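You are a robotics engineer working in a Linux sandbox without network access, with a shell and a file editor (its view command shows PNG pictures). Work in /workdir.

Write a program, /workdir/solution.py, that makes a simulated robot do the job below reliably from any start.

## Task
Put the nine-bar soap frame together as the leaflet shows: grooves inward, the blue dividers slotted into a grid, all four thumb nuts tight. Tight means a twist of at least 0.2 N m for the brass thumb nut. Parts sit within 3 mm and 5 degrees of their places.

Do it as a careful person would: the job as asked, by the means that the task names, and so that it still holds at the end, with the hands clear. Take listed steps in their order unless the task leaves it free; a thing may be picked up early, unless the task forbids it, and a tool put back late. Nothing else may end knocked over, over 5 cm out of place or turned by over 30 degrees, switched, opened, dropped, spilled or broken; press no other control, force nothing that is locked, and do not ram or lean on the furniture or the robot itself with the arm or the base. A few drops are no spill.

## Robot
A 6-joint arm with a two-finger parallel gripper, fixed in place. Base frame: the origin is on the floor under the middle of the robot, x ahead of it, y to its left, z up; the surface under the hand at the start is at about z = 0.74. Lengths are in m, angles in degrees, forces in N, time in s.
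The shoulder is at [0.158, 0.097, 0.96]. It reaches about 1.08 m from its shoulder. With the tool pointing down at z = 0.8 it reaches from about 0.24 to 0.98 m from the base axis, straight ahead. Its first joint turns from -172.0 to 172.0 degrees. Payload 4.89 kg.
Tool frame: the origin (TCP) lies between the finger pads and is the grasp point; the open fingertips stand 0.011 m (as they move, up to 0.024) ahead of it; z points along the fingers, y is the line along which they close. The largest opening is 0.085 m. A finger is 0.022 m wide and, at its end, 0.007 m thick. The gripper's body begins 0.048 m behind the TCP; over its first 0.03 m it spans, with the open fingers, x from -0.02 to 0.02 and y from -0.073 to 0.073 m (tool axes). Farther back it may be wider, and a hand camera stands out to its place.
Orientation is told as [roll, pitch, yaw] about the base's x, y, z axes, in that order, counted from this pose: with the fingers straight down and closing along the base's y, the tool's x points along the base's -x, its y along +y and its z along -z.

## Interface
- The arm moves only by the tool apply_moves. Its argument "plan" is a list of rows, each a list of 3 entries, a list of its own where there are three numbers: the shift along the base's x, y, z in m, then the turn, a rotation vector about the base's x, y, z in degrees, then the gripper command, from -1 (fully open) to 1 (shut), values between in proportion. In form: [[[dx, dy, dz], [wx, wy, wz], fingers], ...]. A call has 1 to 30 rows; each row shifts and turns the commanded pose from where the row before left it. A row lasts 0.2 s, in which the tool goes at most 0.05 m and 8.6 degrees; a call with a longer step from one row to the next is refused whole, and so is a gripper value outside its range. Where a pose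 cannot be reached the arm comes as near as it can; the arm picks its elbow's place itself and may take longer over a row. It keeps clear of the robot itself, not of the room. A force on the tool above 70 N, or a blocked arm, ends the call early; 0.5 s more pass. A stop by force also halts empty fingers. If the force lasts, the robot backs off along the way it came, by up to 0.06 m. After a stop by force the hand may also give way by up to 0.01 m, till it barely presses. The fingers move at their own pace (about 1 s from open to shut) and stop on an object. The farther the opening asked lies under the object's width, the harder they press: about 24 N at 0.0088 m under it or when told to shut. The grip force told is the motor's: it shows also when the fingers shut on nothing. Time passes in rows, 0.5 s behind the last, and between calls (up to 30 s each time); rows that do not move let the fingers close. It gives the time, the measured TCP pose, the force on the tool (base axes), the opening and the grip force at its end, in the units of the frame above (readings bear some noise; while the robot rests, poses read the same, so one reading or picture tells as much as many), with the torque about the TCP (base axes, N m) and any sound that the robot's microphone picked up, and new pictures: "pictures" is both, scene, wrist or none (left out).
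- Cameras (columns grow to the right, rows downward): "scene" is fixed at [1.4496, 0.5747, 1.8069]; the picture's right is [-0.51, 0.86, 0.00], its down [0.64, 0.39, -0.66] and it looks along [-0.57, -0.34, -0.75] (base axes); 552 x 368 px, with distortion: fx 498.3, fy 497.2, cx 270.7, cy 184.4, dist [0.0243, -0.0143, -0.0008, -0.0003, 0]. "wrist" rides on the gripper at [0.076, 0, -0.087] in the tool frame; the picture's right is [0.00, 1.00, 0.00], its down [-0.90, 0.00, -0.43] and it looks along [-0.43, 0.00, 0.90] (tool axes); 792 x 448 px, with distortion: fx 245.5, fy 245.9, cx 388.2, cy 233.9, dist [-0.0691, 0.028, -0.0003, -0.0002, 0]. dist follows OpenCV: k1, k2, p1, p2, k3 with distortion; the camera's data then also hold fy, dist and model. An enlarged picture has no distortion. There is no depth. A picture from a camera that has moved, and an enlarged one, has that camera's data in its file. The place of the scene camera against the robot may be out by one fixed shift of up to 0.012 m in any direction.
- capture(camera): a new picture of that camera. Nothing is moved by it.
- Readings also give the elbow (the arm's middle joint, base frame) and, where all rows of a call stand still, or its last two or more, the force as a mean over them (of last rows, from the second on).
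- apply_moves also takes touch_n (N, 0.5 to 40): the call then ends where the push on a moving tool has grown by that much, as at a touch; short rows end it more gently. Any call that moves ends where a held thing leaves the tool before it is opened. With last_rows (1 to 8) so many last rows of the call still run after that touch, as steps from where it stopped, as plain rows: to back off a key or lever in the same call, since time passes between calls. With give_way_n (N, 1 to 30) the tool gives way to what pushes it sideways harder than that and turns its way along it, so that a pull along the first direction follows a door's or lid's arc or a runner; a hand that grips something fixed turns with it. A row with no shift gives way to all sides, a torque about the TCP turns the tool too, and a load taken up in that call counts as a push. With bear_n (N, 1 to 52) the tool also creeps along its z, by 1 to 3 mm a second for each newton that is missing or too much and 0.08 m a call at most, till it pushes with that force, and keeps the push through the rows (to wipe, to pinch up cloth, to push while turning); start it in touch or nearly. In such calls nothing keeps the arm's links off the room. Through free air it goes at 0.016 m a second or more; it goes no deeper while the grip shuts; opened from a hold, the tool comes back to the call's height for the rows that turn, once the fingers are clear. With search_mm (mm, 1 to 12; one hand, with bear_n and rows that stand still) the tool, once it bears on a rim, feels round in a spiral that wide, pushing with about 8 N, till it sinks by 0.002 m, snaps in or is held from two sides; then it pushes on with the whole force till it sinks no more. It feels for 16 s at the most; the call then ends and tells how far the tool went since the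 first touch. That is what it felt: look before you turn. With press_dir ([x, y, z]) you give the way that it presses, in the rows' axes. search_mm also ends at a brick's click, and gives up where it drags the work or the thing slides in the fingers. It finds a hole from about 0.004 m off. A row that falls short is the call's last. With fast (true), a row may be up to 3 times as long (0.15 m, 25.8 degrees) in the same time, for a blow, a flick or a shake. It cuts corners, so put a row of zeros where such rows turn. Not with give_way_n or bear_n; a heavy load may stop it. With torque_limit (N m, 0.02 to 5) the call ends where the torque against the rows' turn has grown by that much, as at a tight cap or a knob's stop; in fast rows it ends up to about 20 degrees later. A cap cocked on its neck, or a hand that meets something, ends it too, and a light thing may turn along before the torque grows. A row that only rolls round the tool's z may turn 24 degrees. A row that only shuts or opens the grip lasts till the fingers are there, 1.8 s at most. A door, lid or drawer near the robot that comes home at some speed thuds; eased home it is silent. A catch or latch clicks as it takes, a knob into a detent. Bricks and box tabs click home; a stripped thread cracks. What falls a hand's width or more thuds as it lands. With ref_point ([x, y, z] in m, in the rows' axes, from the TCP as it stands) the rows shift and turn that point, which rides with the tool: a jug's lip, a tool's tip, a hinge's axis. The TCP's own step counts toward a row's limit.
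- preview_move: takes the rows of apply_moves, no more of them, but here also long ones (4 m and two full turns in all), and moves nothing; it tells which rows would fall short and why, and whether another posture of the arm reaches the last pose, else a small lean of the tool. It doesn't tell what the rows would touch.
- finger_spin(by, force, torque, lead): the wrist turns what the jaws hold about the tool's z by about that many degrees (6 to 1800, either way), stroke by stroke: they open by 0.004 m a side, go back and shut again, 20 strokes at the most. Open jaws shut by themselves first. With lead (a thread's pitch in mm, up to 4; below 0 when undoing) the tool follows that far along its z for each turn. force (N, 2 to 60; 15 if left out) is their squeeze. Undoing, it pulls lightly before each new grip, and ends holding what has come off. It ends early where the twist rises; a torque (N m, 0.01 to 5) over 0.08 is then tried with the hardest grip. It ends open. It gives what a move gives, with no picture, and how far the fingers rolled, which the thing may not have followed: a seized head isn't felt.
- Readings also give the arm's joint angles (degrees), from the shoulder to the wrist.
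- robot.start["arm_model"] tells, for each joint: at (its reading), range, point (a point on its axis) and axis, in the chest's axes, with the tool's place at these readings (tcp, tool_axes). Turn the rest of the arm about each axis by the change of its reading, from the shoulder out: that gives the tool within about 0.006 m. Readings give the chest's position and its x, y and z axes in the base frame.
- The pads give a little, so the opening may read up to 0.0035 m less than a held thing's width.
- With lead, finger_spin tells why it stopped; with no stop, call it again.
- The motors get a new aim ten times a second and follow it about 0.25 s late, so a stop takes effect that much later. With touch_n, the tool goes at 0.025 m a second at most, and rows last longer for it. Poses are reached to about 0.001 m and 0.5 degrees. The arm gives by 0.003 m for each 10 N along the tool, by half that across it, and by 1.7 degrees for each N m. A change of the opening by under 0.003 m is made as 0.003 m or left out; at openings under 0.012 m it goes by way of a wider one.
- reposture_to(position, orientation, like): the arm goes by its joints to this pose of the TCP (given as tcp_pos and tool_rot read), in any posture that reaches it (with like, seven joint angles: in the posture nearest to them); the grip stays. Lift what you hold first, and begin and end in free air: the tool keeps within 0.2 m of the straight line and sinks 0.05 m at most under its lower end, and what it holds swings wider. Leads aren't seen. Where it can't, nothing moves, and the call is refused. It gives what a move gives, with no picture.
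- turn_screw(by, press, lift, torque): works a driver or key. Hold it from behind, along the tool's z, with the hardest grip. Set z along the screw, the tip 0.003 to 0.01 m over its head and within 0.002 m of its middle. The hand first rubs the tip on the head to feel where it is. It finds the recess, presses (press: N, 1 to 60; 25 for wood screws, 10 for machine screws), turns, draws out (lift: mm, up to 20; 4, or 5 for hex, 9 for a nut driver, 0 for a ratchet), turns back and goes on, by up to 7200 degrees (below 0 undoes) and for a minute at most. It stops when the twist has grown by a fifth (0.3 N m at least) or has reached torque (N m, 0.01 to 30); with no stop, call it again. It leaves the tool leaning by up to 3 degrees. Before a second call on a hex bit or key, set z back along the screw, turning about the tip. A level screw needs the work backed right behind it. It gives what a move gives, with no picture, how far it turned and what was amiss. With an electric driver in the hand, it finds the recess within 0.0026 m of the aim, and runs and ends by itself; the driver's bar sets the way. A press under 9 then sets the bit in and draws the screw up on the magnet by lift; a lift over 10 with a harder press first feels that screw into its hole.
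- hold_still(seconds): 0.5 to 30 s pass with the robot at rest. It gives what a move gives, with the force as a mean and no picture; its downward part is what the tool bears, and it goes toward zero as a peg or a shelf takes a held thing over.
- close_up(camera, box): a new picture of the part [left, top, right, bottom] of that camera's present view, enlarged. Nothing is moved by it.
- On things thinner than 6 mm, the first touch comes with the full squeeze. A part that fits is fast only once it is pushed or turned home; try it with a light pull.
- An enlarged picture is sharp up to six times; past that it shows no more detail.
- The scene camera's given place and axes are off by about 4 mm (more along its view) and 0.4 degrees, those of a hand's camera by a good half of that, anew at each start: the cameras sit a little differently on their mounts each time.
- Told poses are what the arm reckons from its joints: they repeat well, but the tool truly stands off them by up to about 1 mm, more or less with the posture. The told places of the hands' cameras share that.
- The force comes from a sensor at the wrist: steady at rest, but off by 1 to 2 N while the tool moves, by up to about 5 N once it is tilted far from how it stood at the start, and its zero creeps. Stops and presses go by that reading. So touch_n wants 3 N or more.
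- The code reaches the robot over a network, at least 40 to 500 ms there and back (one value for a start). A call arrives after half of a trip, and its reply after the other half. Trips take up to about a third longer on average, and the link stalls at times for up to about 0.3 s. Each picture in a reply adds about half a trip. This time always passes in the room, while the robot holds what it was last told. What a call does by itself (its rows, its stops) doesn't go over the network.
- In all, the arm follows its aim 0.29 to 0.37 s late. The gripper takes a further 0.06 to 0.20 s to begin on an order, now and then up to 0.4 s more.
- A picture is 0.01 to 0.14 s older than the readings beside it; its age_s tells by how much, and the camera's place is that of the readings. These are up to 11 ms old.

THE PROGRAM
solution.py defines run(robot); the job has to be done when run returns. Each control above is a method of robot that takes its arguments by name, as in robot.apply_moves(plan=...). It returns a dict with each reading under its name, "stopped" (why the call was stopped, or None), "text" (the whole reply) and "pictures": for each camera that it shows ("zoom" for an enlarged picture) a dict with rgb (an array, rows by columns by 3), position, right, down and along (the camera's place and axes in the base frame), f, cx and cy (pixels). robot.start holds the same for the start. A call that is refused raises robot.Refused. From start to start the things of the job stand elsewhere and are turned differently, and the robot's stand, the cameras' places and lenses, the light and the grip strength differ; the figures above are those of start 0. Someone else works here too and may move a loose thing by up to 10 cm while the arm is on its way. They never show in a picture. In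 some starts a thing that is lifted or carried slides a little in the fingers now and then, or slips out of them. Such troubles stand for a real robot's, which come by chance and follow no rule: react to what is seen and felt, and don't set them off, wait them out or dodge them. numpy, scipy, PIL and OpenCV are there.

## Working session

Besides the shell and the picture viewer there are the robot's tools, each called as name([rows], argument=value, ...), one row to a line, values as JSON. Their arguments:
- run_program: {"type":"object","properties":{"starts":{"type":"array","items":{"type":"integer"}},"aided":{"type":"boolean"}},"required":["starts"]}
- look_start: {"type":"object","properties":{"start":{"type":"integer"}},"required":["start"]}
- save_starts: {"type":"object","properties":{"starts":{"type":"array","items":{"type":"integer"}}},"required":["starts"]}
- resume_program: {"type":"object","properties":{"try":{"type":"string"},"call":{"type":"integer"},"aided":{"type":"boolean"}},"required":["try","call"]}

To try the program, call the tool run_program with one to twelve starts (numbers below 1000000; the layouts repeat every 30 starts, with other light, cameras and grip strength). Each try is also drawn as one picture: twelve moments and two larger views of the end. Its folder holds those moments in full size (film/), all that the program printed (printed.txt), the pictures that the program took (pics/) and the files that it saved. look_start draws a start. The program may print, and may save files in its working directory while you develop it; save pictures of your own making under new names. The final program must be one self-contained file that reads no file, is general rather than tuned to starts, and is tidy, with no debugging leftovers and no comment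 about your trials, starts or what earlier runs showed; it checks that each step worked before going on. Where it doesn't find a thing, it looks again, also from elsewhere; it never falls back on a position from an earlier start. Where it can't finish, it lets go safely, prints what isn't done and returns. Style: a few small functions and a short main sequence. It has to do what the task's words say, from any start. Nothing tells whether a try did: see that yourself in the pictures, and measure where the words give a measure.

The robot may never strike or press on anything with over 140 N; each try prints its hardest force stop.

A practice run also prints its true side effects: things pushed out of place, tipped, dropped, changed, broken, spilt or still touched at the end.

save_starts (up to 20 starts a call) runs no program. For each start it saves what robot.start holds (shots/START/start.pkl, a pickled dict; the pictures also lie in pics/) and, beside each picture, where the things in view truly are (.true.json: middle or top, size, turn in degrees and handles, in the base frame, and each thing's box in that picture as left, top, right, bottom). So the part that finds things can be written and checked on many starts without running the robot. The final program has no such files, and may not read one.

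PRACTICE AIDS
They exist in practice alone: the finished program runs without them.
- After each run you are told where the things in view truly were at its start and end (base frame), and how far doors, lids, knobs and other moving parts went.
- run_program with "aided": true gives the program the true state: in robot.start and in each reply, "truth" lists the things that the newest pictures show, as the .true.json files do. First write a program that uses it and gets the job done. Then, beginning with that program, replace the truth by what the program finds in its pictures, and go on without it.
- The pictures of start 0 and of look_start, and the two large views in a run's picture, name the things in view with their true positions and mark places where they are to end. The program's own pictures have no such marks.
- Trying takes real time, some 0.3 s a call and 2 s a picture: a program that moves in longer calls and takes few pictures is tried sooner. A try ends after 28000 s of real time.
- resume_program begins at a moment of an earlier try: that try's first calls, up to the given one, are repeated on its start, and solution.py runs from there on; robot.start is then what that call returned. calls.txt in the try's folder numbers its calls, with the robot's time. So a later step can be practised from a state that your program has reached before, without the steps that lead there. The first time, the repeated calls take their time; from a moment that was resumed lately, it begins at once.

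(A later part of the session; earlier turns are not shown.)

```bash
cd /workdir; sed -n 270,300p dev/p7_bench.py; echo ------; sed -n 1,175p dev/p8_job.py
```

```text
        last = mark.pose
        if self.refit_frame(views).min() > MATCH:
            return
        for _, guess in search(views, mark.shape, place_of(last), 0.15, 3 * MM, z=last[2, 3],
                               yaws=yaw_of(last) + np.arange(-45, 46)):
            self.shift_frame(guess.pose @ inverse(mark.pose))
            if self.refit_frame(views).min() > MATCH:
                return
        self.shift_frame(last @ inverse(mark.pose))
        raise Trouble("the frame is not to be seen")

    def seat_pose(self, shape, seat):
        """Where a part belongs: its ends follow the grooves of the walls as these really stand."""
        place = self.base.pose @ seat
        guides = [part for part in self.fitted if part.shape is (END_WALL if shape is LONG_DIVIDER else LONG_WALL)]
        if shape in (LONG_WALL, NUT):
            return place
        ends = []
        for end in carry(place, [(side * shape.size[0] * MM / 2, 0, 0) for side in (-1, 1)]):
            guide = min(guides, key=lambda part: part.box().distance(end))
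            ends.append(carry(guide.pose @ inverse(self.base.pose @ guide.seat), end))
        x, y, _ = ends[1] - ends[0]
        return level(*np.mean(ends, axis=0)[:2], place[2, 3], np.degrees(np.arctan2(y, x)))


------
# ---------------------------------------------------------------- taking a part

def descend(arm, distance, step, touch, sway=0.0):
    """Lowers the tool till it has gone this far or touches, circling by sway. Returns how far it went."""
    start = arm.tool[2, 3]
    first = arm.tool  #DBG
    drops = np.linspace(0, max(distance, 0), int(max(distance, 0) / step) + 2)[1:]
    poses = [moved(arm.aim, (sway * np.cos(k), sway * np.sin(k), -drop)) for k, drop in enumerate(drops)]
    arm.follow(poses + 2 * [moved(arm.aim, -drops[-1] * UP)], touch_n=touch)
    note('  descend %.1f of %.1f' % ((start - arm.tool[2, 3]) / MM, distance / MM), arm.reply['stopped'] and arm.reply['stopped'][:18], arm.reply['ft_force'], arm.reply['wrist_torque'], change_of(inverse(first) @ arm.tool))  #DBG
    return start - arm.tool[2, 3]


def holds(arm, part):
    return -4 * MM < arm.width - part.width < 2.5 * MM and arm.width > 1 * MM


def check_hold(bench):
    if not holds(bench.arm, bench.held):
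        raise Trouble(f"the {bench.held.shape.name} is no longer in the hand")


def measure_grip(bench):
    """Fits the held part to the hand's picture. Returns how far it had turned in the fingers, in degrees.

    One picture tells a part's slant only if it is a long wall, and how far it has slid out of the fingers
    unless it is a short divider, whose end lies straight under the camera.
    """
    check_hold(bench)
    arm, part = bench.arm, bench.held
    before, top = part.grip, carry(part.grip, Part(part.shape, np.eye(4)).corners(0, (0, -15)))
    view = bench.eye.look(carry(arm.tool, np.maximum(top, (-0.02, -1, -1))))
    tool, best = bench.eye.tool_in(view), MATCH
    slants, slant_spread = ((0, -4, 4, -8, 8), 3) if part.shape is LONG_WALL else ((0,), 0.05)
    sinks, sink_spread = ((0,), 0.05) if part.shape is SHORT_DIVIDER else ((0, 6, 14, 22), 5)
    for sink, slant in product(sinks, slants):
        trial = Part(part.shape, tool @ pose((0, 0, sink * MM), (0, slant, 0)) @ before)
        match = fit([view], [trial], (0.3, 1, sink_spread, 0.3, slant_spread, 0.5), 4 * MM, about=tool).mean()
        if match > best:
            best, part.grip = match, inverse(tool) @ trial.pose
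        if best > 0.85:
            break
    note('grip', round(best, 2), change_of(inverse(before) @ part.grip), 'now', place_of(part.grip) / MM, 'width %.1f' % (arm.width / MM))  #DBG
    return tilt_of(inverse(before) @ part.grip)


def bother(arm, tool):
    """How far the hand has to turn and to go to this pose, with its last joint kept away from its stops."""
    now, then = arm.posture(arm.aim), arm.posture(tool)
    way = np.linalg.norm(place_of(tool) - place_of(arm.aim))
    return abs(then.roll - now.roll) + 3 * max(abs(then.roll) - 110, 0) + 200 * way if then.is_possible() else np.inf


def ways_to_seat(bench, shape, grip):
    """The free seats at which the arm can hold a part so gripped, each with the grip as it applies."""
    turns = (0,) if shape in WALLS else (0, 180) if shape in DIVIDERS else range(0, 360, 15)
    ways = []
    for seat, turn in product(bench.free_seats(shape), turns if lean_of(grip) < 36 else ()):
        turned = grip @ level(0, 0, 0, turn)
        tools = [moved(bench.base.pose @ seat, rise * MM * UP) @ inverse(turned) for rise in (0, shape.entry + 20)]
        ways.append((max(bother(bench.arm, tool) for tool in tools), seat, turned))
    return [way[1:] for way in sorted(ways, key=lambda way: way[0]) if way[0] < np.inf]


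def plan(bench, part):
    """The price and the best grasp for a loose part. One that the arm can't bring to a seat is second choice."""
    detour = 150 if part.shape in DIVIDERS else 12
    return best_grasp(bench.arm, part, bench.obstacles(but=part),
                      lambda grip: 0 if ways_to_seat(bench, part.shape, grip) else detour)


def look_again(bench, part, grasp):
    """Follows a loose part in a new picture, and the grasp with it."""
    before = Part(part.shape, part.pose)
    view = bench.look(part.corners(15, (0,) if is_level(part.pose) else (0, -part.shape.size[2])))
    match = best_way_round([view], part, bench.boxes(but=part)) if part.shows_a_face() else 1
    turn = wrapped(turn_of(part.pose @ inverse(before.pose))[2], 180)
    note('approach', part.shape.name, (grasp.along, grasp.tip, grasp.rake), 'room %.0f cost %.0f' % (grasp.room, grasp.cost), round(match, 2), show(part.pose), (part.middle() - before.middle()) / MM, round(turn, 2), 'w %.0f' % (grasp.width() / MM))  #DBG
    if match < MATCH:
        raise Trouble(f"the {part.shape.name} is no longer where it was seen")
    grasp.box = Box(level(*part.middle(), turn) @ pose(-before.middle()) @ grasp.box.pose, grasp.box.half)


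def close_on(arm, part, grasp):
    """Shuts the fingers. A part that has to roll into line with them is given room for that by a slow rise."""
    part.home, part.square = part.pose, is_level(part.pose)
    part.width, part.grip = grasp.width(), grasp.grip(part, arm.tool)
    arm.set_opening(0)
    note('  closed', arm.width, arm.reply['gripper_force'], arm.reply['ft_force'], arm.reply['wrist_torque'])  #DBG
    for _ in range(abs(grasp.tip) // 5):
        if arm.width > part.width + 0.5 * MM:
            arm.move(moved(arm.aim, 6 * MM * UP), step=2 * MM)
            note('  rose', arm.width, arm.reply['gripper_force'], arm.reply['ft_force'], arm.reply['stopped'])  #DBG
    if not holds(arm, part):
        raise Trouble(f"the fingers did not get hold of the {part.shape.name}")


def take(bench, part, grasp):
    """Brings the open hand round a loose part, shuts it there and lifts."""
    arm = bench.arm
    tool, arm.opening = grasp.hand()
    bench.travel(backed(tool, LIFT))
    bench.loose.remove(part)
    look_again(bench, part, grasp)
    tool, opening = grasp.hand()
    arm.settle(backed(tool, 0.045), (0.6, 0.3, 1.0, 0.3, 0.3, 0.2))
    try:
        arm.move(backed(arm.aim, -0.045), step=4 * MM, touch_n=6)
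        if np.linalg.norm(place_of(arm.tool) - place_of(tool)) > 4 * MM:
            raise Trouble(f"the fingers met something on their way to the {part.shape.name}")
        look_again(bench, part, grasp)
        tool = arm.aim
        close_on(arm, part, grasp)
    except Trouble:
        arm.move(tool, step=4 * MM, touch_n=6) if arm.opening == 0 else None
        arm.set_opening(opening)
        arm.move(backed(arm.aim, LIFT), step=0.01)
        raise
    bench.held = part
    arm.rise_to(arm.aim[2, 3] + (0.03 if part.shape is NUT else LIFT), step=0.01)
    note('  lifted', arm.width, arm.reply['stopped'], arm.reply['ft_force'], arm.reply['wrist_torque'])  #DBG
    measure_grip(bench) if lean_of(part.grip) < 36 else check_hold(bench)


def drag_clear(bench, part):
    """Presses the shut fingertips on a part that can't be grasped, and drags it to where there is more room."""
    arm = bench.arm
    tool, way = best_drag(arm, part, bench.obstacles(but=part))
    note('drag', part.shape.name, part.middle(), way, tool is not None and (place_of(tool), yaw_and_lean(tool)))  #DBG
    if way is None:
        return
    arm.opening = 0
    bench.travel(backed(tool, LIFT))
    bench.loose.remove(part)
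    arm.move(tool, step=4 * MM, touch_n=5)
    descend(arm, 0.015, 1 * MM, 5)
    arm.move(moved(arm.aim, way), step=3 * MM, bear_n=10, press_dir=[0, 0, -1])
    note('  dragged', arm.reply['tcp_pos'], arm.reply['ft_force'], arm.reply['stopped'])  #DBG
    arm.aim = arm.tool
    arm.move(backed(arm.aim, LIFT), step=0.01)


def pick(bench, shape):
    """Takes the loose part of this shape that is easiest to get at; first of all one that lies on the frame."""
    above_base = block(bench.base.pose, (-145, 145), (-100, 100), (0, 100))
    plans = [(*plan(bench, part), part, above_base.distance(part.box().surface(0.01)).min() <= 0)
             for part in bench.waiting(shape)]
    if not plans:
        raise Trouble(f"no {shape.name} is to be seen")
    _, grasp, part, _ = min(plans, key=lambda plan: plan[0] - 1000 * plan[3])
    bench.misses += 1
    if not grasp or (bench.misses % 3 == 0 and not is_level(part.pose)):
        drag_clear(bench, part)
        raise Trouble(f"the {shape.name} lay where it could not be grasped")
    take(bench, part, grasp)
    bench.misses = 0


def let_go(bench):
    arm = bench.arm
    arm.set_opening(bench.held.width + 11 * MM)
    arm.move(backed(arm.aim, 0.04), step=0.01)
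    bench.held = None


def spots_for(bench, shape):
    """Level places on which a part may be set down, to be taken anew."""
    if shape is NUT:
        return [level(x, y, TABLE_Z, yaw) for x, y, _ in bench.places for yaw in range(0, 360, 30)]
    if shape in WALLS:
        return [bench.base.pose @ level(0, 0, 0, yaw) for yaw in (15, -15, 165, -165)]
    if shape is LONG_DIVIDER:
        ledges = LONG_WALL.seats
    else:
        ledges = [seat @ pose((0, y, 0)) for seat in bench.free_seats(shape) for y in (0.015, -0.01, -0.035)]
```

```bash
cd /workdir; for s in 5 14; do echo == $s; awk '/INJECTED/{f=1} f' runs/027_start$s/log.txt | grep -v -E 'settle|frame \[|check |TRUE held|search|^\[[0-9]+\]     |soap|lifted' | cut -c1-230 | head -70; done
```

```text
== 5
[248] INJECTED long divider [ 0.72 -0.12  0.92] in base [ 30.76  25.59 167.38]
[248] TROUBLE the arm was stopped on its way: injected
[260] stray long divider 1.2 None
[266] stray long divider 1.77 (array([ 0.58, -0.1 ,  0.76]), array([ 49.58, -49.84, -79.82]))
[272] stray long divider 1.2 None
[278] stray long divider 1.2 None
[284] stray long divider 1.2 None
[290] stray long divider 1.46 (array([ 0.51, -0.1 ,  0.78]), array([ 0.28, -0.27, 89.95]))
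[296] stray long divider 1.72 (array([ 0.58, -0.1 ,  0.76]), array([ 50.2 , -50.54, -79.42]))
[296] found long divider [580.29 -98.45 756.08] [ 50.2  -50.54 -79.42] 
[298] approach long divider (-15, 0, 0) room 10 cost 4 1.0 [511.7 -98.3 812. ] yaw 90.21 [ 0.22  0.64 -0.  ] 0.07 w 3
[302] approach long divider (-15, 0, 0) room 10 cost 4 1.0 [511.8 -98.  812. ] yaw 90.26 [ 0.12  0.29 -0.  ] 0.05 w 3
[303]   closed 0.003 36.6 [0.0, -0.6, 0.6] [0.06, 0.01, 0.01]
[305] grip 1.0 [-0.16 -0.06 -1.11  0.    0.    0.21] now [-14.95  -0.06  -5.44] width 3.0
[309] grip 1.0 [-0.05  0.08 -0.06 -0.    0.    0.05] now [-14.9    0.02  -5.38] width 3.0
[313]   descend 24.6 of 25.0 None [0.0, -0.8, 0.2] [0.1, 0.02, 0.01] [-0.44  0.27 24.6  -0.    0.    0.  ]
[314]   descend 30.5 of 30.4 None [-0.1, -0.6, 0.0] [0.07, 0.0, 0.0] [ 0.05  0.04 30.5  -0.    0.    0.  ]
[315]   descend 10.8 of 13.9 stopped in row 16: [-0.3, -0.6, 0.9] [0.08, 0.04, 0.0] [-0.22 -0.01 10.8  -0.    0.1   0.  ]
[316]   TRUE new long divider strip [0.757, -0.126, 0.788] 179.0 tilt 0 [0.756, 0.82]
[317] drag long divider [ 0.58 -0.1   0.76] [-0.03 -0.05  0.  ] (array([ 0.58, -0.14,  0.79]), (3.1479942575815406e-31, array([ -0., -20.,   0.])))
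[320]   descend 5.1 of 15.0 stopped in row 9:  [-0.1, 0.4, 2.1] [-0.01, 0.02, 0.03] [ 1.74 -0.1   4.8   0.    0.    0.  ]
[321]   TRUE new long divider strip [0.566, -0.139, 0.741] -97.0 tilt 90 [0.74, 0.743]
[321]   TRUE new short divider strip [0.454, -0.104, 0.78] -97.0 tilt 0 [0.748, 0.812]
[321]   TRUE new short divider strip [0.42, -0.099, 0.78] -97.0 tilt 0 [0.748, 0.812]
[321]   TRUE new divider holder [0.472, -0.106, 0.752] 173.0 tilt 0 [0.74, 0.764]
[321] SHORT [ 4.1   0.1  14.26  0.   -0.2   0.  ]
[321]   dragged [0.5531, -0.1941, 0.7687] [1.2, 2.6, 8.6] None
[322] TROUBLE the long divider lay where it could not be grasped
[328] moved short divider [480.3 -99.1 812. ] yaw 88.15
[328] moved short divider [448.  -99.2 812. ] yaw 89.28
[334] stray long divider 1.77 (array([ 0.57, -0.14,  0.74]), array([-70.54, -62.43,  65.45]))
[340] stray long divider 1.81 (array([ 0.57, -0.14,  0.74]), array([ 64.7 , -72.82, -75.14]))
[340] found long divider [ 566.   -138.98  741.5 ] [ 65.95 -74.23 -74.23] 
[340] stray short divider 1.85 (array([ 0.45, -0.1 ,  0.78]), array([ -0.45,  -0.4 , -96.68]))
[346] stray short divider 1.89 (array([ 0.45, -0.1 ,  0.78]), array([ -0.04,  -0.01, -96.79]))
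[346] found short divider [ 453.79 -103.56  780.15] [ -0.04  -0.01 -96.79] 
[346] stray short divider 1.71 (array([ 0.42, -0.1 ,  0.78]), array([-0.18,  0.14, 83.27]))
[352] stray short divider 1.87 (array([ 0.42, -0.1 ,  0.78]), array([ 0.01,  0.03, 83.25]))
[352] found short divider [420.19 -99.49 780.34] [ 0.01  0.03 83.25] 
[352] drag long divider [ 0.57 -0.14  0.74] [-0.02 -0.03  0.  ] (array([ 0.56, -0.18,  0.77]), (0.0, array([0., 0., 0.])))
[355]   descend 2.4 of 15.0 stopped in row 6:  [0.0, -0.3, 0.9] [0.04, 0.0, 0.01] [-0.  -0.4  2.4 -0.  -0.  -0. ]
[356]   TRUE new long divider strip [0.551, -0.173, 0.741] -100.0 tilt 90 [0.74, 0.743]
[356]   TRUE new short divider strip [0.446, -0.103, 0.78] -100.0 tilt 0 [0.748, 0.812]
[356]   TRUE new short divider strip [0.412, -0.097, 0.78] -100.0 tilt 0 [0.748, 0.812]
[356]   TRUE new divider holder [0.463, -0.107, 0.752] 170.0 tilt 0 [0.74, 0.764]
[356]   dragged [0.5413, -0.2162, 0.7668] [2.4, 2.4, 10.2] None
[357] SHORT [ 1.31  0.2   3.9   0.1   0.3  -0.  ]
[357] TROUBLE the long divider lay where it could not be grasped
[363] moved short divider [416.3 -97.4 812.3] yaw 84.00
[369] stray long divider 1.78 (array([ 0.55, -0.17,  0.74]), array([ 62.38, -74.37, -77.9 ]))
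[375] stray long divider 1.82 (array([ 0.55, -0.17,  0.74]), array([ 63.01, -74.98, -77.55]))
[375] found long divider [ 550.5  -173.19  741.5 ] [ 64.3  -76.53 -76.53] 
[375] stray short divider 1.75 (array([ 0.41, -0.1 ,  0.78]), array([-0.22,  0.26, 80.1 ]))
[381] stray short divider 1.85 (array([ 0.41, -0.1 ,  0.78]), array([-0.03,  0.03, 80.04]))
[381] found short divider [412.03 -97.02 781.17] [-0.03  0.03 80.04] 
[381] drag long divider [ 0.55 -0.17  0.74] [-0.   -0.06  0.  ] (array([ 0.54, -0.22,  0.77]), (0.0, array([0., 0., 0.])))
[384]   descend 5.5 of 15.0 stopped in row 8:  [0.7, -0.9, 0.8] [0.11, 0.12, -0.01] [-0.21 -0.52  5.5  -0.   -0.    0.  ]
[385]   TRUE new long divider strip [0.551, -0.23, 0.741] -100.0 tilt 90 [0.74, 0.743]
[385]   TRUE new leaflet [0.701, -0.424, 0.873] -175.0 tilt 0 [0.74, 1.005]
[385]   dragged [0.5436, -0.2754, 0.7667] [-0.3, 3.6, 11.5] None
[386] TROUBLE the long divider lay where it could not be grasped
[398] stray long divider 1.8 (array([ 0.55, -0.23,  0.74]), array([-71.77, -60.61,  63.38]))
[404] stray long divider 1.84 (array([ 0.55, -0.23,  0.74]), array([-72.23, -60.94,  63.12]))
[404] found long divider [ 550.38 -230.47  741.5 ] [-73.51 -62.24  62.24] 
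[406] approach long divider (0, 0, 0) room 9 cost 252 0.97 [ 519.  -224.9  741.5] yaw 80.52 [ 0.21  0.35 -0.  ] 0.02 w 64
[413] SHORT [ 0.86 -0.34  4.    0.3  -0.1   0.02]
[414] approach long divider (0, 0, 0) room 9 cost 252 0.98 [ 519.1 -225.   741.5] yaw 80.53 [ 0.1  -0.19 -0.  ] 0.01 w 64
[415] STOP stopped in row 1: the held thing left the tool; the commanded pose is now the measured one [0.5505, -0.2314, 0.7667] 0.0248
[415]   TRUE new long divider strip [0.565, -0.232, 0.741] -97.0 tilt 90 [0.74, 0.743]
[415]   closed 0.0248 4.3 [-1.9, -0.6, 8.4] [0.15, -0.02, 0.01]
== 14
[156] INJECTED long divider [0.7  0.07 0.92] in base [-30.47 -23.92 166.16]
[156] TROUBLE the arm was stopped on its way: injected
[168] stray long divider 1.78 (array([0.72, 0.07, 0.79]), array([73.3 , 36.86, 19.41]))
[174] stray long divider 1.86 (array([0.72, 0.07, 0.79]), array([ -48.18,   95.17, -122.06]))
[174] found long divider [715.71  67.73 790.54] [ -48.18   95.17 -122.06] 
[176] approach long divider (0, 0, 0) room 11 cost 257 0.95 [735.7  43.7 795.5] yaw -143.68 [ 0.18  0.66 -0.  ] 0.04 w 64
[182] approach long divider (0, 0, 0) room 11 cost 257 0.9 [735.9  43.6 795.5] yaw -143.47 [ 0.11 -0.22 -0.  ] 0.22 w 64
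[183]   closed 0.0 10.4 [-0.9, 5.4, 14.1] [-0.13, 0.11, -0.1]
[184] SHORT [ 1.    0.41 -7.41 -0.18 -0.39  0.42]
[185]   TRUE new long divider strip [0.714, 0.075, 0.787] -148.0 tilt 86 [0.755, 0.818]
[186] SHORT [-0.79 -0.45  7.48  0.2  -0.23 -0.43]
[186] TROUBLE the fingers did not get hold of the long divider
[198] stray long divider 1.8 (array([0.71, 0.07, 0.79]), array([79.5 , 35.37, 14.02]))
[204] stray long divider 1.86 (array([0.71, 0.07, 0.79]), array([ -46.89,  105.42, -121.01]))
[204] found long divider [712.93  74.68 787.73] [ -46.89  105.42 -121.01] 
[207] approach long divider (0, 0, 0) room 16 cost 255 1.0 [730.5  48.2 789.6] yaw -148.07 [ 0.2   0.34 -0.  ] 0.06 w 64
[210] approach long divider (0, 0, 0) room 16 cost 255 1.0 [730.3  48.4 789.6] yaw -148.14 [-0.1   0.25 -0.  ] -0.06 w 64
[211] STOP stopped in row 1: the held thing left the tool; the commanded pose is now the measured one [0.718, 0.0802, 0.8105] 0.0058
[211]   closed 0.0058 0.2 [-0.2, 1.6, 2.4] [-0.05, 0.16, -0.01]
[213]   TRUE new long divider strip [0.712, 0.078, 0.786] -151.0 tilt 89 [0.755, 0.816]
[214] TROUBLE the fingers did not get hold of the long divider
[226] stray long divider 1.78 (array([0.71, 0.08, 0.79]), array([82.37, 34.  , 11.49]))
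[232] stray long divider 1.86 (array([0.71, 0.08, 0.79]), array([82.13, 34.04, 11.47]))
[232] found long divider [710.98  77.23 786.77] [82.13 34.04 11.47] 
[232] drag long divider [0.71 0.08 0.79] [0.05 0.03 0.  ] (array([0.71, 0.08, 0.82]), (-149.99999999999997, array([ 0., 20.,  0.])))
[236]   descend 7.0 of 15.0 stopped in row 12: [-0.5, 0.5, 0.6] [0.03, -0.17, -0.04] [-2.43 -0.17  6.56  0.    0.   -0.  ]
[237]   TRUE new long divider strip [0.728, 0.088, 0.782] -152.0 tilt 90 [0.755, 0.809]
[237] SHORT [-4.98  0.13 12.34  0.    0.   -0.  ]
[237]   dragged [0.7651, 0.1077, 0.7994] [-3.6, -0.1, 8.3] None
[238] SHORT [-1.58 -0.87  4.74  0.    0.   -0.  ]
[238] TROUBLE the long divider lay where it could not be grasped
[250] stray long divider 1.79 (array([0.73, 0.09, 0.78]), array([84.22, 32.92, 11.37]))
[256] stray long divider 1.86 (array([0.73, 0.09, 0.78]), array([ -43.75,  112.09, -119.48]))
[256] found long divider [726.81  86.79 783.85] [ -43.75  112.09 -119.48] 
[259] approach long divider (0, 0, 0) room 20 cost 255 0.99 [742.7  59.4 783.9] yaw -151.25 [ 0.49  0.63 -0.  ] 0.07 w 64
[265] approach long divider (0, 0, 0) room 20 cost 255 0.9 [742.7  59.5 783.9] yaw -151.33 [ 0.03  0.13 -0.  ] -0.08 w 64
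[266] STOP stopped in row 1: the held thing left the tool; the commanded pose is now the measured one [0.7321, 0.0903, 0.8065] 0.0
[266]   closed 0.0 28.8 [0.2, 0.5, -0.3] [0.02, 0.1, -0.02]
[269] TROUBLE the fingers did not get hold of the long divider
[281] stray long divider 1.79 (array([0.73, 0.09, 0.78]), array([ -44.5 ,  111.36, -119.09]))
[287] stray long divider 1.86 (array([0.73, 0.09, 0.78]), array([ -44.26,  110.98, -119.24]))
[287] found long divider [727.05  87.91 783.84] [ -44.26  110.98 -119.24] 
[290] approach long divider (0, 0, 0) room 20 cost 255 1.0 [743.5  60.7 784.1] yaw -150.39 [ 0.63  0.56 -0.  ] 0.07 w 64
[294] approach long divider (0, 0, 0) room 20 cost 255 1.0 [743.6  60.9 784.1] yaw -150.48 [ 0.06  0.26 -0.  ] -0.09 w 64
[295]   closed 0.0 12.1 [0.0, 5.6, 14.1] [-0.08, 0.13, -0.07]
[296]   TRUE new long divider strip [0.728, 0.085, 0.783] -152.0 tilt 89 [0.755, 0.81]
[296] SHORT [ 0.29 -0.59 -7.59  0.2   0.14  0.2 ]
[298] SHORT [-0.14  0.61  8.27  0.02 -0.1   0.1 ]
[298] TROUBLE the fingers did not get hold of the long divider
[310] stray long divider 1.79 (array([0.73, 0.09, 0.78]), array([ -43.3 ,  112.41, -120.1 ]))
[316] stray long divider 1.86 (array([0.73, 0.09, 0.78]), array([ -43.17,  112.  , -120.29]))
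[316] found long divider [726.85  85.01 784.13] [ -43.17  112.   -120.29] 
[316] drag long divider [0.73 0.09 0.78] [0.05 0.03 0.  ] (array([0.73, 0.09, 0.81]), (119.99999999999999, array([0., 0., 0.])))
[319]   descend 6.4 of 15.0 stopped in row 12: [0.7, -0.1, 0.3] [0.04, 0.04, -0.03] [ 0.11 -0.57  6.4   0.   -0.    0.  ]
[320] SHORT [-0.29  0.17 15.4  -0.1   0.1   0.  ]
[320]   dragged [0.7789, 0.115, 0.7933] [-2.9, -1.3, 9.1] None
[321] SHORT [ 0.09  0.24  4.1   0.1  -0.1  -0.  ]
[321] TROUBLE the long divider lay where it could not be grasped
[333] stray long divider 1.79 (array([0.73, 0.09, 0.78]), array([ -43.38,  112.73, -119.9 ]))
[339] stray long divider 1.86 (array([0.73, 0.09, 0.78]), array([ -43.24,  112.65, -119.91]))
[339] found long divider [726.88  85.8  783.7 ] [ -43.24  112.65 -119.91] 
[341] approach long divider (0, 0, 0) room 20 cost 255 0.87 [742.4  58.1 783.7] yaw -151.97 [ 0.51  0.53 -0.  ] 0.05 w 64
[345] approach long divider (0, 0, 0) room 20 cost 255 1.0 [742.6  58.1 783.7] yaw -151.97 [ 0.2 -0.  -0. ] 0.01 w 64
[346]   closed 0.0 20.4 [1.0, 3.1, 14.7] [-0.01, 0.15, -0.04]
[347] SHORT [ 0.81 -0.46 -8.04  0.2   0.5   0.12]
[349] SHORT [-0.92  0.66  8.25  0.08 -0.3  -0.1 ]
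[349] TROUBLE the fingers did not get hold of the long divider
[349] GAVE UP the long dividers are not all in place
```

```bash
cd /workdir; for s in 0 5 6 12 13 14 19 21; do echo == $s; awk '/INJECTED/{f=1} f' runs/027_start$s/log.txt | grep -E 'INJECTED|found|closed|TROUBLE|set down|DONE|drag |approach.*w 64|approach.*, -?[1-9][0-9]*, 0\)' | cut -c1-190 | awk '!/approach/{print; a=0} /approach/{a++; if (a==2) print}' | head -60; done
```

```text
== 0
[147] INJECTED long divider [0.63 0.1  0.92] in base [ 63.71 -24.58 164.06]
[147] TROUBLE the arm was stopped on its way: injected
[165] found long divider [644.84  92.62 791.7 ] [ 65.83  90.06 107.3 ] 
[170] approach long divider (0, 0, 0) room 13 cost 256 1.0 [670.8 111.1 792. ] yaw 126.17 [-0.11  0.07 -0.  ] 0.06 w 64
[171]   closed 0.064 24.0 [0.1, 0.4, 0.7] [-0.09, 0.0, 0.01]
[172] set down long divider 148 [698.3  157.27 807.87] [90.01 -2.44 -2.5 ] [352, 148, 392, 188, 557, 597]
[181] approach long divider (-15, -35, 0) room 9 cost 47 1.0 [696.4 125.  807.8] yaw -3.04 [-0.27 -0.3  -0.  ] -0.02 w 3
[182]   closed 0.0105 23.7 [0.3, 2.1, 14.1] [0.45, 0.29, 0.26]
[214]   closed 0.0027 19.2 [-0.7, 0.8, 1.4] [-0.1, -0.09, 0.01]
[233] DONE long divider
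[247]   closed 0.0027 19.2 [-0.7, 0.1, 0.9] [0.0, -0.11, 0.0]
[251] INJECTED short divider [0.66 0.07 0.94] in base [ 36.13  -0.87 180.05]
[251] TROUBLE the arm was stopped on its way: injected
[312]   closed 0.0027 19.4 [-0.1, 0.9, 0.5] [-0.13, 0.0, 0.01]
[396] TROUBLE the short divider does not go into its place
[417] TROUBLE the arm was stopped on its way: stopped in row 5: the held thing left the tool; the commanded pose is now the measured one
[435] found short divider [880.95  47.28 741.5 ] [ 68.26 -70.85 -70.85] 
[459] drag short divider [0.88 0.05 0.74] [ 0.02 -0.03  0.  ] (array([0.88, 0.05, 0.77]), (0.0, array([0., 0., 0.])))
[464] TROUBLE the short divider lay where it could not be grasped
[483] found short divider [900.86  15.46 741.5 ] [-70.33 -67.63  67.63] 
[514] approach short divider (0, 0, 0) room 9 cost 252 1.0 [868.8  16.4 741.5] yaw 87.80 [ 0.07 -0.27 -0.  ] 0.04 w 64
[515]   closed 0.0192 2.4 [-2.0, 0.5, 5.9] [0.0, -0.09, 0.01]
[518] TROUBLE the fingers did not get hold of the short divider
[536] found short divider [932.01  14.   741.5 ] [-70.34 -67.6   67.6 ] 
[560] drag short divider [0.93 0.01 0.74] [-0.04  0.    0.  ] (array([0.93, 0.01, 0.77]), (0.0, array([0., 0., 0.])))
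[565] TROUBLE the short divider lay where it could not be grasped
[583] found short divider [895.64  14.02 741.5 ] [ 68.17 -70.99 -70.99] 
[613] approach short divider (0, 0, 0) room 9 cost 252 1.0 [864.   15.3 741.5] yaw -92.32 [-0.01 -0.23 -0.  ] 0.04 w 64
[614]   closed 0.0312 7.2 [-4.1, 0.3, 19.1] [0.11, 0.14, 0.02]
[617] TROUBLE the fingers did not get hold of the short divider
[635] found short divider [899.75  13.79 741.5 ] [ 68.5  -70.48 -70.48] 
[665] approach short divider (0, 0, 0) room 9 cost 252 1.0 [867.6  14.5 741.5] yaw -91.67 [-0.1  -0.04 -0.  ] -0.02 w 64
[666]   closed 0.064 23.2 [-0.4, -0.3, 4.1] [0.05, 0.0, -0.02]
[667] set down short divider 146 [648.75  70.67 822.3 ] [ 67.77 -71.57 -71.6 ] [350, 160, 350, 160, 164, 160, 163, 159, 161, 146]
[668] TROUBLE the arm was stopped on its way: stopped in row 1: the held thing left the tool; the commanded pose is now the measured one
[686] found short divider [932.59  13.61 741.5 ] [-69.99 -68.16  68.16] 
[715] approach short divider (0, 0, 0) room 9 cost 252 1.0 [901.1  14.  741.5] yaw 88.52 [ 0.31 -0.14 -0.  ] -0.0 w 64
[716]   closed 0.024 7.3 [-4.0, 0.4, 20.0] [0.03, 0.16, -0.01]
[719] TROUBLE the fingers did not get hold of the short divider
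[737] found short divider [939.87  13.29 741.5 ] [ 69.21 -69.39 -69.39] 
[768] approach short divider (0, 0, 0) room 9 cost 252 1.0 [908.3  12.9 741.5] yaw -90.24 [-0.04 -0.05  0.  ] -0.05 w 64
[769]   closed 0.0 14.4 [-2.9, 0.5, 17.6] [-0.12, 0.1, -0.01]
[772] TROUBLE the fingers did not get hold of the short divider
[790] found short divider [971.53  13.13 741.5 ] [-69.46 -69.    69.  ] 
[820] drag short divider [0.97 0.01 0.74] [-0.06  0.    0.  ] (array([0.97, 0.01, 0.77]), (0.0, array([0., 0., 0.])))
[825] TROUBLE the short divider lay where it could not be grasped
[843] found short divider [916.1  12.8 741.5] [ 69.05 -69.64 -69.64] 
[861] found short divider [678.37  68.12 824.9 ] [ 6.03 -6.69 83.34] 
[869]   closed 0.0092 23.7 [-9.4, 0.3, 4.4] [0.16, 0.73, -0.18]
[872] TROUBLE the fingers did not get hold of the short divider
== 5
[248] INJECTED long divider [ 0.72 -0.12  0.92] in base [ 30.76  25.59 167.38]
[248] TROUBLE the arm was stopped on its way: injected
[296] found long divider [580.29 -98.45 756.08] [ 50.2  -50.54 -79.42] 
[303]   closed 0.003 36.6 [0.0, -0.6, 0.6] [0.06, 0.01, 0.01]
[317] drag long divider [ 0.58 -0.1   0.76] [-0.03 -0.05  0.  ] (array([ 0.58, -0.14,  0.79]), (3.1479942575815406e-31, array([ -0., -20.,   0.])))
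[322] TROUBLE the long divider lay where it could not be grasped
[340] found long divider [ 566.   -138.98  741.5 ] [ 65.95 -74.23 -74.23] 
[346] found short divider [ 453.79 -103.56  780.15] [ -0.04  -0.01 -96.79] 
[352] found short divider [420.19 -99.49 780.34] [ 0.01  0.03 83.25] 
[352] drag long divider [ 0.57 -0.14  0.74] [-0.02 -0.03  0.  ] (array([ 0.56, -0.18,  0.77]), (0.0, array([0., 0., 0.])))
[357] TROUBLE the long divider lay where it could not be grasped
[375] found long divider [ 550.5  -173.19  741.5 ] [ 64.3  -76.53 -76.53] 
[381] found short divider [412.03 -97.02 781.17] [-0.03  0.03 80.04] 
[381] drag long divider [ 0.55 -0.17  0.74] [-0.   -0.06  0.  ] (array([ 0.54, -0.22,  0.77]), (0.0, array([0., 0., 0.])))
[386] TROUBLE the long divider lay where it could not be grasped
[404] found long divider [ 550.38 -230.47  741.5 ] [-73.51 -62.24  62.24] 
[414] approach long divider (0, 0, 0) room 9 cost 252 0.98 [ 519.1 -225.   741.5] yaw 80.53 [ 0.1  -0.19 -0.  ] 0.01 w 64
[415]   closed 0.0248 4.3 [-1.9, -0.6, 8.4] [0.15, -0.02, 0.01]
[418] TROUBLE the fingers did not get hold of the long divider
[436] found long divider [ 566.69 -229.99  741.5 ] [-70.35 -67.59  67.59] 
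[445] approach long divider (0, 0, 0) room 9 cost 252 1.0 [ 534.8 -228.4  741.5] yaw 87.69 [ 0.38  0.08 -0.  ] -0.04 w 64
[446]   closed 0.064 39.5 [0.7, 0.3, 3.2] [-0.01, 0.19, 0.0]
[447] TROUBLE the long divider is no longer in the hand
[465] found long divider [ 576.86 -229.88  741.5 ] [ 70.48 -67.39 -67.39] 
[465] drag long divider [ 0.58 -0.23  0.74] [-0.   -0.06  0.  ] (array([ 0.58, -0.23,  0.77]), (-90.00000000000001, array([0., 0., 0.])))
[470] TROUBLE the long divider lay where it could not be grasped
[489] found long divider [ 577.36 -281.47  741.5 ] [-67.25 -72.35  72.35] 
[494] approach long divider (0, 0, 0) room 6 cost 253 1.0 [ 545.4 -283.2  741.5] yaw 94.15 [ 0.    0.64 -0.  ] -0.05 w 64
[495]   closed 0.064 39.5 [0.6, -0.8, 1.1] [0.1, 0.14, 0.02]
[496] TROUBLE the long divider is no longer in the hand
[514] found long divider [ 572.44 -281.34  741.5 ] [ 71.39 -65.89 -65.89] 
[521] approach long divider (-15, 0, 0) room 9 cost 255 1.0 [ 540.4 -283.1  741.5] yaw -85.40 [-0.1   0.21 -0.  ] -0.02 w 64
[522]   closed 0.0 31.8 [-1.1, -0.6, 22.3] [0.13, 0.2, 0.0]
[525] TROUBLE the fingers did not get hold of the long divider
[543] found long divider [ 569.28 -281.98  741.5 ] [ 71.62 -65.51 -65.51] 
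[543] drag long divider [ 0.57 -0.28  0.74] [-0.03 -0.05  0.  ] (array([ 0.57, -0.24,  0.77]), (-90.00000000000001, array([0., 0., 0.])))
[548] TROUBLE the long divider lay where it could not be grasped
== 6
[147] INJECTED long divider [ 0.62 -0.02  0.91] in base [-180.76  -11.17  156.2 ]
[147] TROUBLE the arm was stopped on its way: injected
[165] found long divider [580.28  -6.97 780.33] [-0.06  0.05 99.12] 
[172]   closed 0.003 39.1 [0.7, 0.1, -0.9] [-0.03, 0.14, 0.0]
[200]   closed 0.003 39.7 [-0.3, -0.3, 0.1] [0.04, 0.0, 0.01]
[219] DONE long divider
[225]   closed 0.003 40.0 [0.1, 0.0, -0.4] [0.0, 0.05, 0.0]
[229] INJECTED short divider [ 0.59 -0.01  0.92] in base [-204.62    0.47  162.41]
[229] TROUBLE the arm was stopped on its way: injected
[247] found short divider [575.58 -27.68 765.98] [-74.74  59.44 -59.67] 
[253]   closed 0.003 39.7 [0.3, 0.6, 0.7] [-0.07, 0.06, 0.02]
[272] approach short divider (0, 0, 0) room 3 cost 280 1.0 [606.4 -20.6 766.1] yaw -77.00 [ 0.05 -0.09 -0.  ] -0.01 w 64
[273]   closed 0.064 43.1 [0.1, 0.4, 0.8] [-0.08, 0.03, 0.01]
[274] set down short divider 164 [865.27   8.66 821.94] [-67.1  -72.64  72.59] [164, 350, 350, 350, 354, 354, 191, 390, 214, 390]
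[286] approach short divider (0, 50, 0) room 5 cost 64 0.98 [833.4   5.9 821.9] yaw 94.15 [ 0.03  0.08 -0.  ] -0.02 w 3
[287]   closed 0.0081 44.6 [3.8, -1.1, 15.2] [0.07, -0.7, 0.0]
[323] DONE short divider
== 12
[148] INJECTED long divider [0.61 0.01 0.92] in base [-120.95  -26.75  160.49]
[148] TROUBLE the arm was stopped on its way: injected
[190]   closed 0.0029 32.7 [0.1, 0.3, 0.1] [-0.07, 0.0, 0.02]
[204] TROUBLE no long divider is to be seen
[240] TROUBLE no long divider is to be seen
[276] TROUBLE no long divider is to be seen
[312] TROUBLE no long divider is to be seen
[348] TROUBLE no long divider is to be seen
== 13
[166] INJECTED long divider [ 0.52 -0.06  0.91] in base [173.35  54.47 157.21]
[166] TROUBLE the arm was stopped on its way: injected
[184] found long divider [454.94 -50.92 780.64] [ 0.78  1.1  97.08] 
[190] found long divider [485.52 -48.5  780.68] [-0.03  0.04 96.98] 
[196]   closed 0.0028 30.3 [-0.4, 0.6, 0.2] [-0.1, -0.05, -0.03]
[224]   closed 0.0028 31.0 [-0.1, 1.0, 0.4] [-0.16, -0.02, -0.01]
[248] DONE long divider
[259]   closed 0.0028 31.0 [0.3, 0.2, 0.9] [-0.03, 0.05, -0.02]
[263] INJECTED short divider [ 0.58 -0.02  0.93] in base [111.42  16.35 172.75]
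[263] TROUBLE the arm was stopped on its way: injected
[281] found short divider [540.04  -2.02 772.  ] [-0.    0.   92.55] 
[288]   closed 0.0028 31.1 [-1.2, 0.1, 0.6] [-0.03, 0.0, -0.09]
[315]   closed 0.0028 31.2 [0.4, 0.3, 0.1] [-0.04, 0.0, -0.01]
[341] DONE short divider
== 14
[156] INJECTED long divider [0.7  0.07 0.92] in base [-30.47 -23.92 166.16]
[156] TROUBLE the arm was stopped on its way: injected
[174] found long divider [715.71  67.73 790.54] [ -48.18   95.17 -122.06] 
[182] approach long divider (0, 0, 0) room 11 cost 257 0.9 [735.9  43.6 795.5] yaw -143.47 [ 0.11 -0.22 -0.  ] 0.22 w 64
[183]   closed 0.0 10.4 [-0.9, 5.4, 14.1] [-0.13, 0.11, -0.1]
[186] TROUBLE the fingers did not get hold of the long divider
[204] found long divider [712.93  74.68 787.73] [ -46.89  105.42 -121.01] 
[210] approach long divider (0, 0, 0) room 16 cost 255 1.0 [730.3  48.4 789.6] yaw -148.14 [-0.1   0.25 -0.  ] -0.06 w 64
[211]   closed 0.0058 0.2 [-0.2, 1.6, 2.4] [-0.05, 0.16, -0.01]
[214] TROUBLE the fingers did not get hold of the long divider
[232] found long divider [710.98  77.23 786.77] [82.13 34.04 11.47] 
[232] drag long divider [0.71 0.08 0.79] [0.05 0.03 0.  ] (array([0.71, 0.08, 0.82]), (-149.99999999999997, array([ 0., 20.,  0.])))
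[238] TROUBLE the long divider lay where it could not be grasped
[256] found long divider [726.81  86.79 783.85] [ -43.75  112.09 -119.48] 
[265] approach long divider (0, 0, 0) room 20 cost 255 0.9 [742.7  59.5 783.9] yaw -151.33 [ 0.03  0.13 -0.  ] -0.08 w 64
[266]   closed 0.0 28.8 [0.2, 0.5, -0.3] [0.02, 0.1, -0.02]
[269] TROUBLE the fingers did not get hold of the long divider
[287] found long divider [727.05  87.91 783.84] [ -44.26  110.98 -119.24] 
[294] approach long divider (0, 0, 0) room 20 cost 255 1.0 [743.6  60.9 784.1] yaw -150.48 [ 0.06  0.26 -0.  ] -0.09 w 64
[295]   closed 0.0 12.1 [0.0, 5.6, 14.1] [-0.08, 0.13, -0.07]
[298] TROUBLE the fingers did not get hold of the long divider
[316] found long divider [726.85  85.01 784.13] [ -43.17  112.   -120.29] 
[316] drag long divider [0.73 0.09 0.78] [0.05 0.03 0.  ] (array([0.73, 0.09, 0.81]), (119.99999999999999, array([0., 0., 0.])))
[321] TROUBLE the long divider lay where it could not be grasped
[339] found long divider [726.88  85.8  783.7 ] [ -43.24  112.65 -119.91] 
[345] approach long divider (0, 0, 0) room 20 cost 255 1.0 [742.6  58.1 783.7] yaw -151.97 [ 0.2 -0.  -0. ] 0.01 w 64
[346]   closed 0.0 20.4 [1.0, 3.1, 14.7] [-0.01, 0.15, -0.04]
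[349] TROUBLE the fingers did not get hold of the long divider
== 19
[147] INJECTED long divider [0.7  0.2  0.92] in base [-98.99  16.32 162.89]
[147] TROUBLE the arm was stopped on its way: injected
[165] found long divider [733.12 154.65 791.91] [ 59.48 -49.16 -99.62] 
[172] approach long divider (-55, -50, 0) room 6 cost 54 1.0 [704.8 159.2 804.9] yaw -103.80 [0.41 0.39 0.  ] 0.24 w 3
[173]   closed 0.0196 42.2 [-4.8, 4.3, 5.5] [-0.01, -0.47, -0.47]
[208]   closed 0.0028 36.4 [-0.1, -0.8, 0.5] [0.14, -0.03, 0.05]
[226] DONE long divider
[232]   closed 0.0028 36.8 [0.1, -0.4, 1.0] [0.05, -0.01, 0.03]
[236] INJECTED short divider [0.71 0.19 0.93] in base [-110.12   15.19  173.73]
[236] TROUBLE the arm was stopped on its way: injected
[254] found short divider [743.79 139.54 755.52] [-75.06 -41.84  45.06] 
[264]   closed 0.0028 37.1 [0.2, -0.1, 0.4] [0.06, 0.06, 0.03]
[280] drag short divider [0.74 0.14 0.76] [0.06 0.   0.  ] (array([0.74, 0.14, 0.79]), (0.0, array([0., 0., 0.])))
[285] TROUBLE the short divider lay where it could not be grasped
[303] found short divider [797.9  139.24 746.49] [-89.66 -40.55  38.84] 
[309] TROUBLE the fingers met something on their way to the short divider
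[327] found short divider [798.01 139.01 746.29] [-89.6  -40.58  38.81] 
[327] drag short divider [0.8  0.14 0.75] [0.02 0.   0.  ] (array([0.82, 0.16, 0.78]), (0.0, array([0., 0., 0.])))
[332] TROUBLE the short divider lay where it could not be grasped
[350] found short divider [817.62 139.65 747.09] [-89.32 -39.89  39.07] 
[356] TROUBLE the fingers met something on their way to the short divider
[374] found short divider [817.66 139.65 746.62] [-89.31 -39.97  39.  ] 
[384] TROUBLE the fingers met something on their way to the short divider
[402] found short divider [817.77 139.47 747.1 ] [-89.46 -40.01  38.98] 
[402] drag short divider [0.82 0.14 0.75] [-0.01  0.02  0.  ] (array([0.82, 0.14, 0.78]), (-30.00000000000003, array([0., 0., 0.])))
[407] TROUBLE the short divider lay where it could not be grasped
[425] found short divider [809.02 155.68 746.28] [-91.49 -42.34  36.67] 
[430] approach short divider (0, 0, 12) room 4 cost 287 0.0 [785.9 175.5 741.6] yaw 49.81 [ 0.64 -1.17 -0.  ] 0.03 w 64
[432] TROUBLE the short divider is no longer where it was seen
[450] found short divider [851.91 215.49 741.5 ] [  42.3  -100.38 -100.38] 
[456] approach short divider (-30, 0, 0) room 9 cost 258 1.0 [829.3 238.8 741.5] yaw -134.30 [ 0.27  0.38 -0.  ] -0.0 w 64
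[457]   closed 0.0 32.2 [-2.7, -1.2, 17.8] [0.23, 0.13, -0.01]
[460] TROUBLE the fingers did not get hold of the short divider
[478] found short divider [849.99 218.87 741.5 ] [-84.54 -36.44  36.44] 
[478] drag short divider [0.85 0.22 0.74] [ 0.02 -0.01  0.  ] (array([0.85, 0.22, 0.77]), (0.0, array([0., 0., 0.])))
[483] TROUBLE the short divider lay where it could not be grasped
[501] found short divider [866.28 210.23 741.5 ] [-84.53 -36.49  36.49] 
[507] approach short divider (30, 0, 0) room 9 cost 258 1.0 [843.  232.7 741.5] yaw 46.67 [-0.17  0.03 -0.  ] -0.01 w 64
[508]   closed 0.0 29.9 [-0.3, -0.1, 2.3] [0.18, 0.04, 0.0]
[511] TROUBLE the fingers did not get hold of the short divider
[529] found short divider [863.01 214.63 741.5 ] [ 43.31 -99.49 -99.49] 
[536] approach short divider (-30, 0, 0) room 9 cost 258 1.0 [840.  237.2 741.5] yaw -132.87 [ 0.38  0.52 -0.  ] 0.07 w 64
[537]   closed 0.064 39.7 [-0.6, -1.0, 3.9] [0.23, -0.03, -0.01]
[538] set down short divider 188 [613.89 309.34 821.91] [  41.73 -101.03 -100.79] [391, 393, 188, 206, 392, 207, 238, 401, 204, 196]
[539] TROUBLE the arm was stopped on its way: stopped in row 1: the held thing left the tool; the commanded pose is now the measured one
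[557] found short divider [869.51 205.61 741.5 ] [ 47.4  -95.72 -95.72] 
[562] approach short divider (-30, 0, 0) room 9 cost 258 1.0 [844.5 225.7 741.5] yaw -127.33 [-0.2  0.4 -0. ] -0.05 w 64
[563]   closed 0.0315 3.6 [1.0, -1.1, 3.5] [0.13, 0.02, 0.0]
[566] TROUBLE the fingers did not get hold of the short divider
[584] found short divider [860.78 211.42 741.5 ] [ 48.23 -94.92 -94.92] 
[589] approach short divider (-30, 0, 0) room 7 cost 259 1.0 [835.2 231.3 741.5] yaw -126.07 [ 0.12  0.43 -0.  ] 0.05 w 64
[590]   closed 0.0 14.1 [-2.5, -0.9, 18.7] [0.15, 0.04, -0.01]
[593] TROUBLE the fingers did not get hold of the short divider
[611] found short divider [848.29 220.59 741.5 ] [ 49.07 -94.09 -94.09] 
[611] drag short divider [0.85 0.22 0.74] [ 0.02 -0.01  0.  ] (array([0.85, 0.22, 0.77]), (0.0, array([0., 0., 0.])))
[616] TROUBLE the short divider lay where it could not be grasped
== 21
[135] INJECTED long divider [ 0.42 -0.6   0.92] in base [-14.77 -26.59 167.61]
[135] TROUBLE the arm was stopped on its way: injected
[153] found long divider [ 414.27 -576.4   784.36] [-90.82  -2.9   25.34] 
[160] approach long divider (0, 0, 0) room 20 cost 255 0.63 [ 404.8 -546.   784.4] yaw 18.14 [ 0.45 -0.06 -0.  ] 0.12 w 64
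[161]   closed 0.0284 28.0 [1.8, -5.3, 18.2] [0.34, 0.02, -0.12]
[164] TROUBLE the fingers did not get hold of the long divider
[182] found long divider [ 407.41 -563.58  783.38] [   1.99 -114.26 -110.5 ] 
[191] approach long divider (0, 0, 0) room 19 cost 255 1.0 [ 398.9 -533.   783.4] yaw -164.09 [-0.21 -0.03 -0.  ] -0.05 w 64
[192]   closed 0.0641 29.1 [0.5, -0.2, 0.6] [0.02, 0.06, 0.01]
[193] set down long divider 147 [ 365.14 -500.58  808.8 ] [  35.09 -106.32 -106.3 ] [350, 147, 147, 147, 390, 187, 187, 187, 555, 595]
[204] TROUBLE the fingers met something on their way to the long divider
[222] found long divider [ 365.14 -501.42  807.52] [  35.07 -105.9  -106.65] 
[227] approach long divider (-15, -35, 0) room 8 cost 47 1.0 [ 345.7 -475.   807.7] yaw -143.39 [-0.35  0.26  0.  ] 0.02 w 3
[228]   closed 0.0124 28.7 [-0.1, -2.0, 12.2] [-0.02, -0.14, 0.11]
[263]   closed 0.0029 24.4 [0.5, -0.9, 0.5] [0.09, 0.05, 0.0]
[281] DONE long divider
[287]   closed 0.0029 24.3 [0.6, -0.9, 0.0] [0.12, 0.07, 0.02]
[291] INJECTED short divider [ 0.24 -0.72  0.92] in base [-230.62  -16.46  162.13]
[291] TROUBLE the arm was stopped on its way: injected
[309] found short divider [ 237.15 -702.17  779.25] [-108.86    2.86   27.23] 
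[315] found short divider [ 195.21 -763.53  779.92] [  0.05   0.06 -48.67] 
[322]   closed 0.0029 24.2 [0.6, -0.6, 0.4] [0.07, 0.05, 0.02]
[337] TROUBLE the short divider is no longer where it was seen
[355] found short divider [ 232.15 -649.13  755.31] [-110.26   37.16  -23.74] 
[355] drag short divider [ 0.23 -0.65  0.76] [-0.05  0.03  0.  ] (array([ 0.23, -0.65,  0.79]), (-149.99999999999997, array([ 0., 20.,  0.])))
[360] TROUBLE the short divider lay where it could not be grasped
[378] found short divider [ 194.17 -622.01  741.5 ] [-85.68  32.47 -32.47] 
[378] drag short divider [ 0.19 -0.62  0.74] [-0.05  0.03  0.  ] (array([ 0.19, -0.62,  0.77]), (0.0, array([0., 0., 0.])))
[383] TROUBLE the short divider lay where it could not be grasped
[401] found short divider [ 143.79 -593.22  741.5 ] [-85.91  31.62 -31.62] 
[408] approach short divider (0, 0, 0) room 9 cost 252 1.0 [ 165.  -568.9  741.5] yaw -40.41 [ 0.2   0.13 -0.  ] 0.02 w 64
[409]   closed 0.0196 7.5 [-0.5, 0.1, 21.4] [0.17, -0.21, 0.05]
[412] TROUBLE the fingers did not get hold of the short divider
[430] found short divider [ 144.78 -593.71  741.5 ] [-86.    31.26 -31.26] 
[436] approach short divider (0, 0, 0) room 9 cost 252 1.0 [ 165.4 -568.9  741.5] yaw -39.92 [ 0.04 -0.21 -0.  ] 0.03 w 64
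[437]   closed 0.0 18.8 [1.3, 3.2, 21.8] [0.17, -0.04, 0.0]
[440] TROUBLE the fingers did not get hold of the short divider
[458] found short divider [ 155.46 -581.25  741.5 ] [ 37.95 104.05 104.05] 
[458] drag short divider [ 0.16 -0.58  0.74] [-0.05  0.03  0.  ] (array([ 0.16, -0.58,  0.77]), (0.0, array([0., 0., 0.])))
[464] TROUBLE the short divider lay where it could not be grasped
[500] TROUBLE no short divider is to be seen
[536] TROUBLE no short divider is to be seen
[584] TROUBLE no short divider is to be seen
[626] TROUBLE no short divider is to be seen
[662] TROUBLE no short divider is to be seen
```

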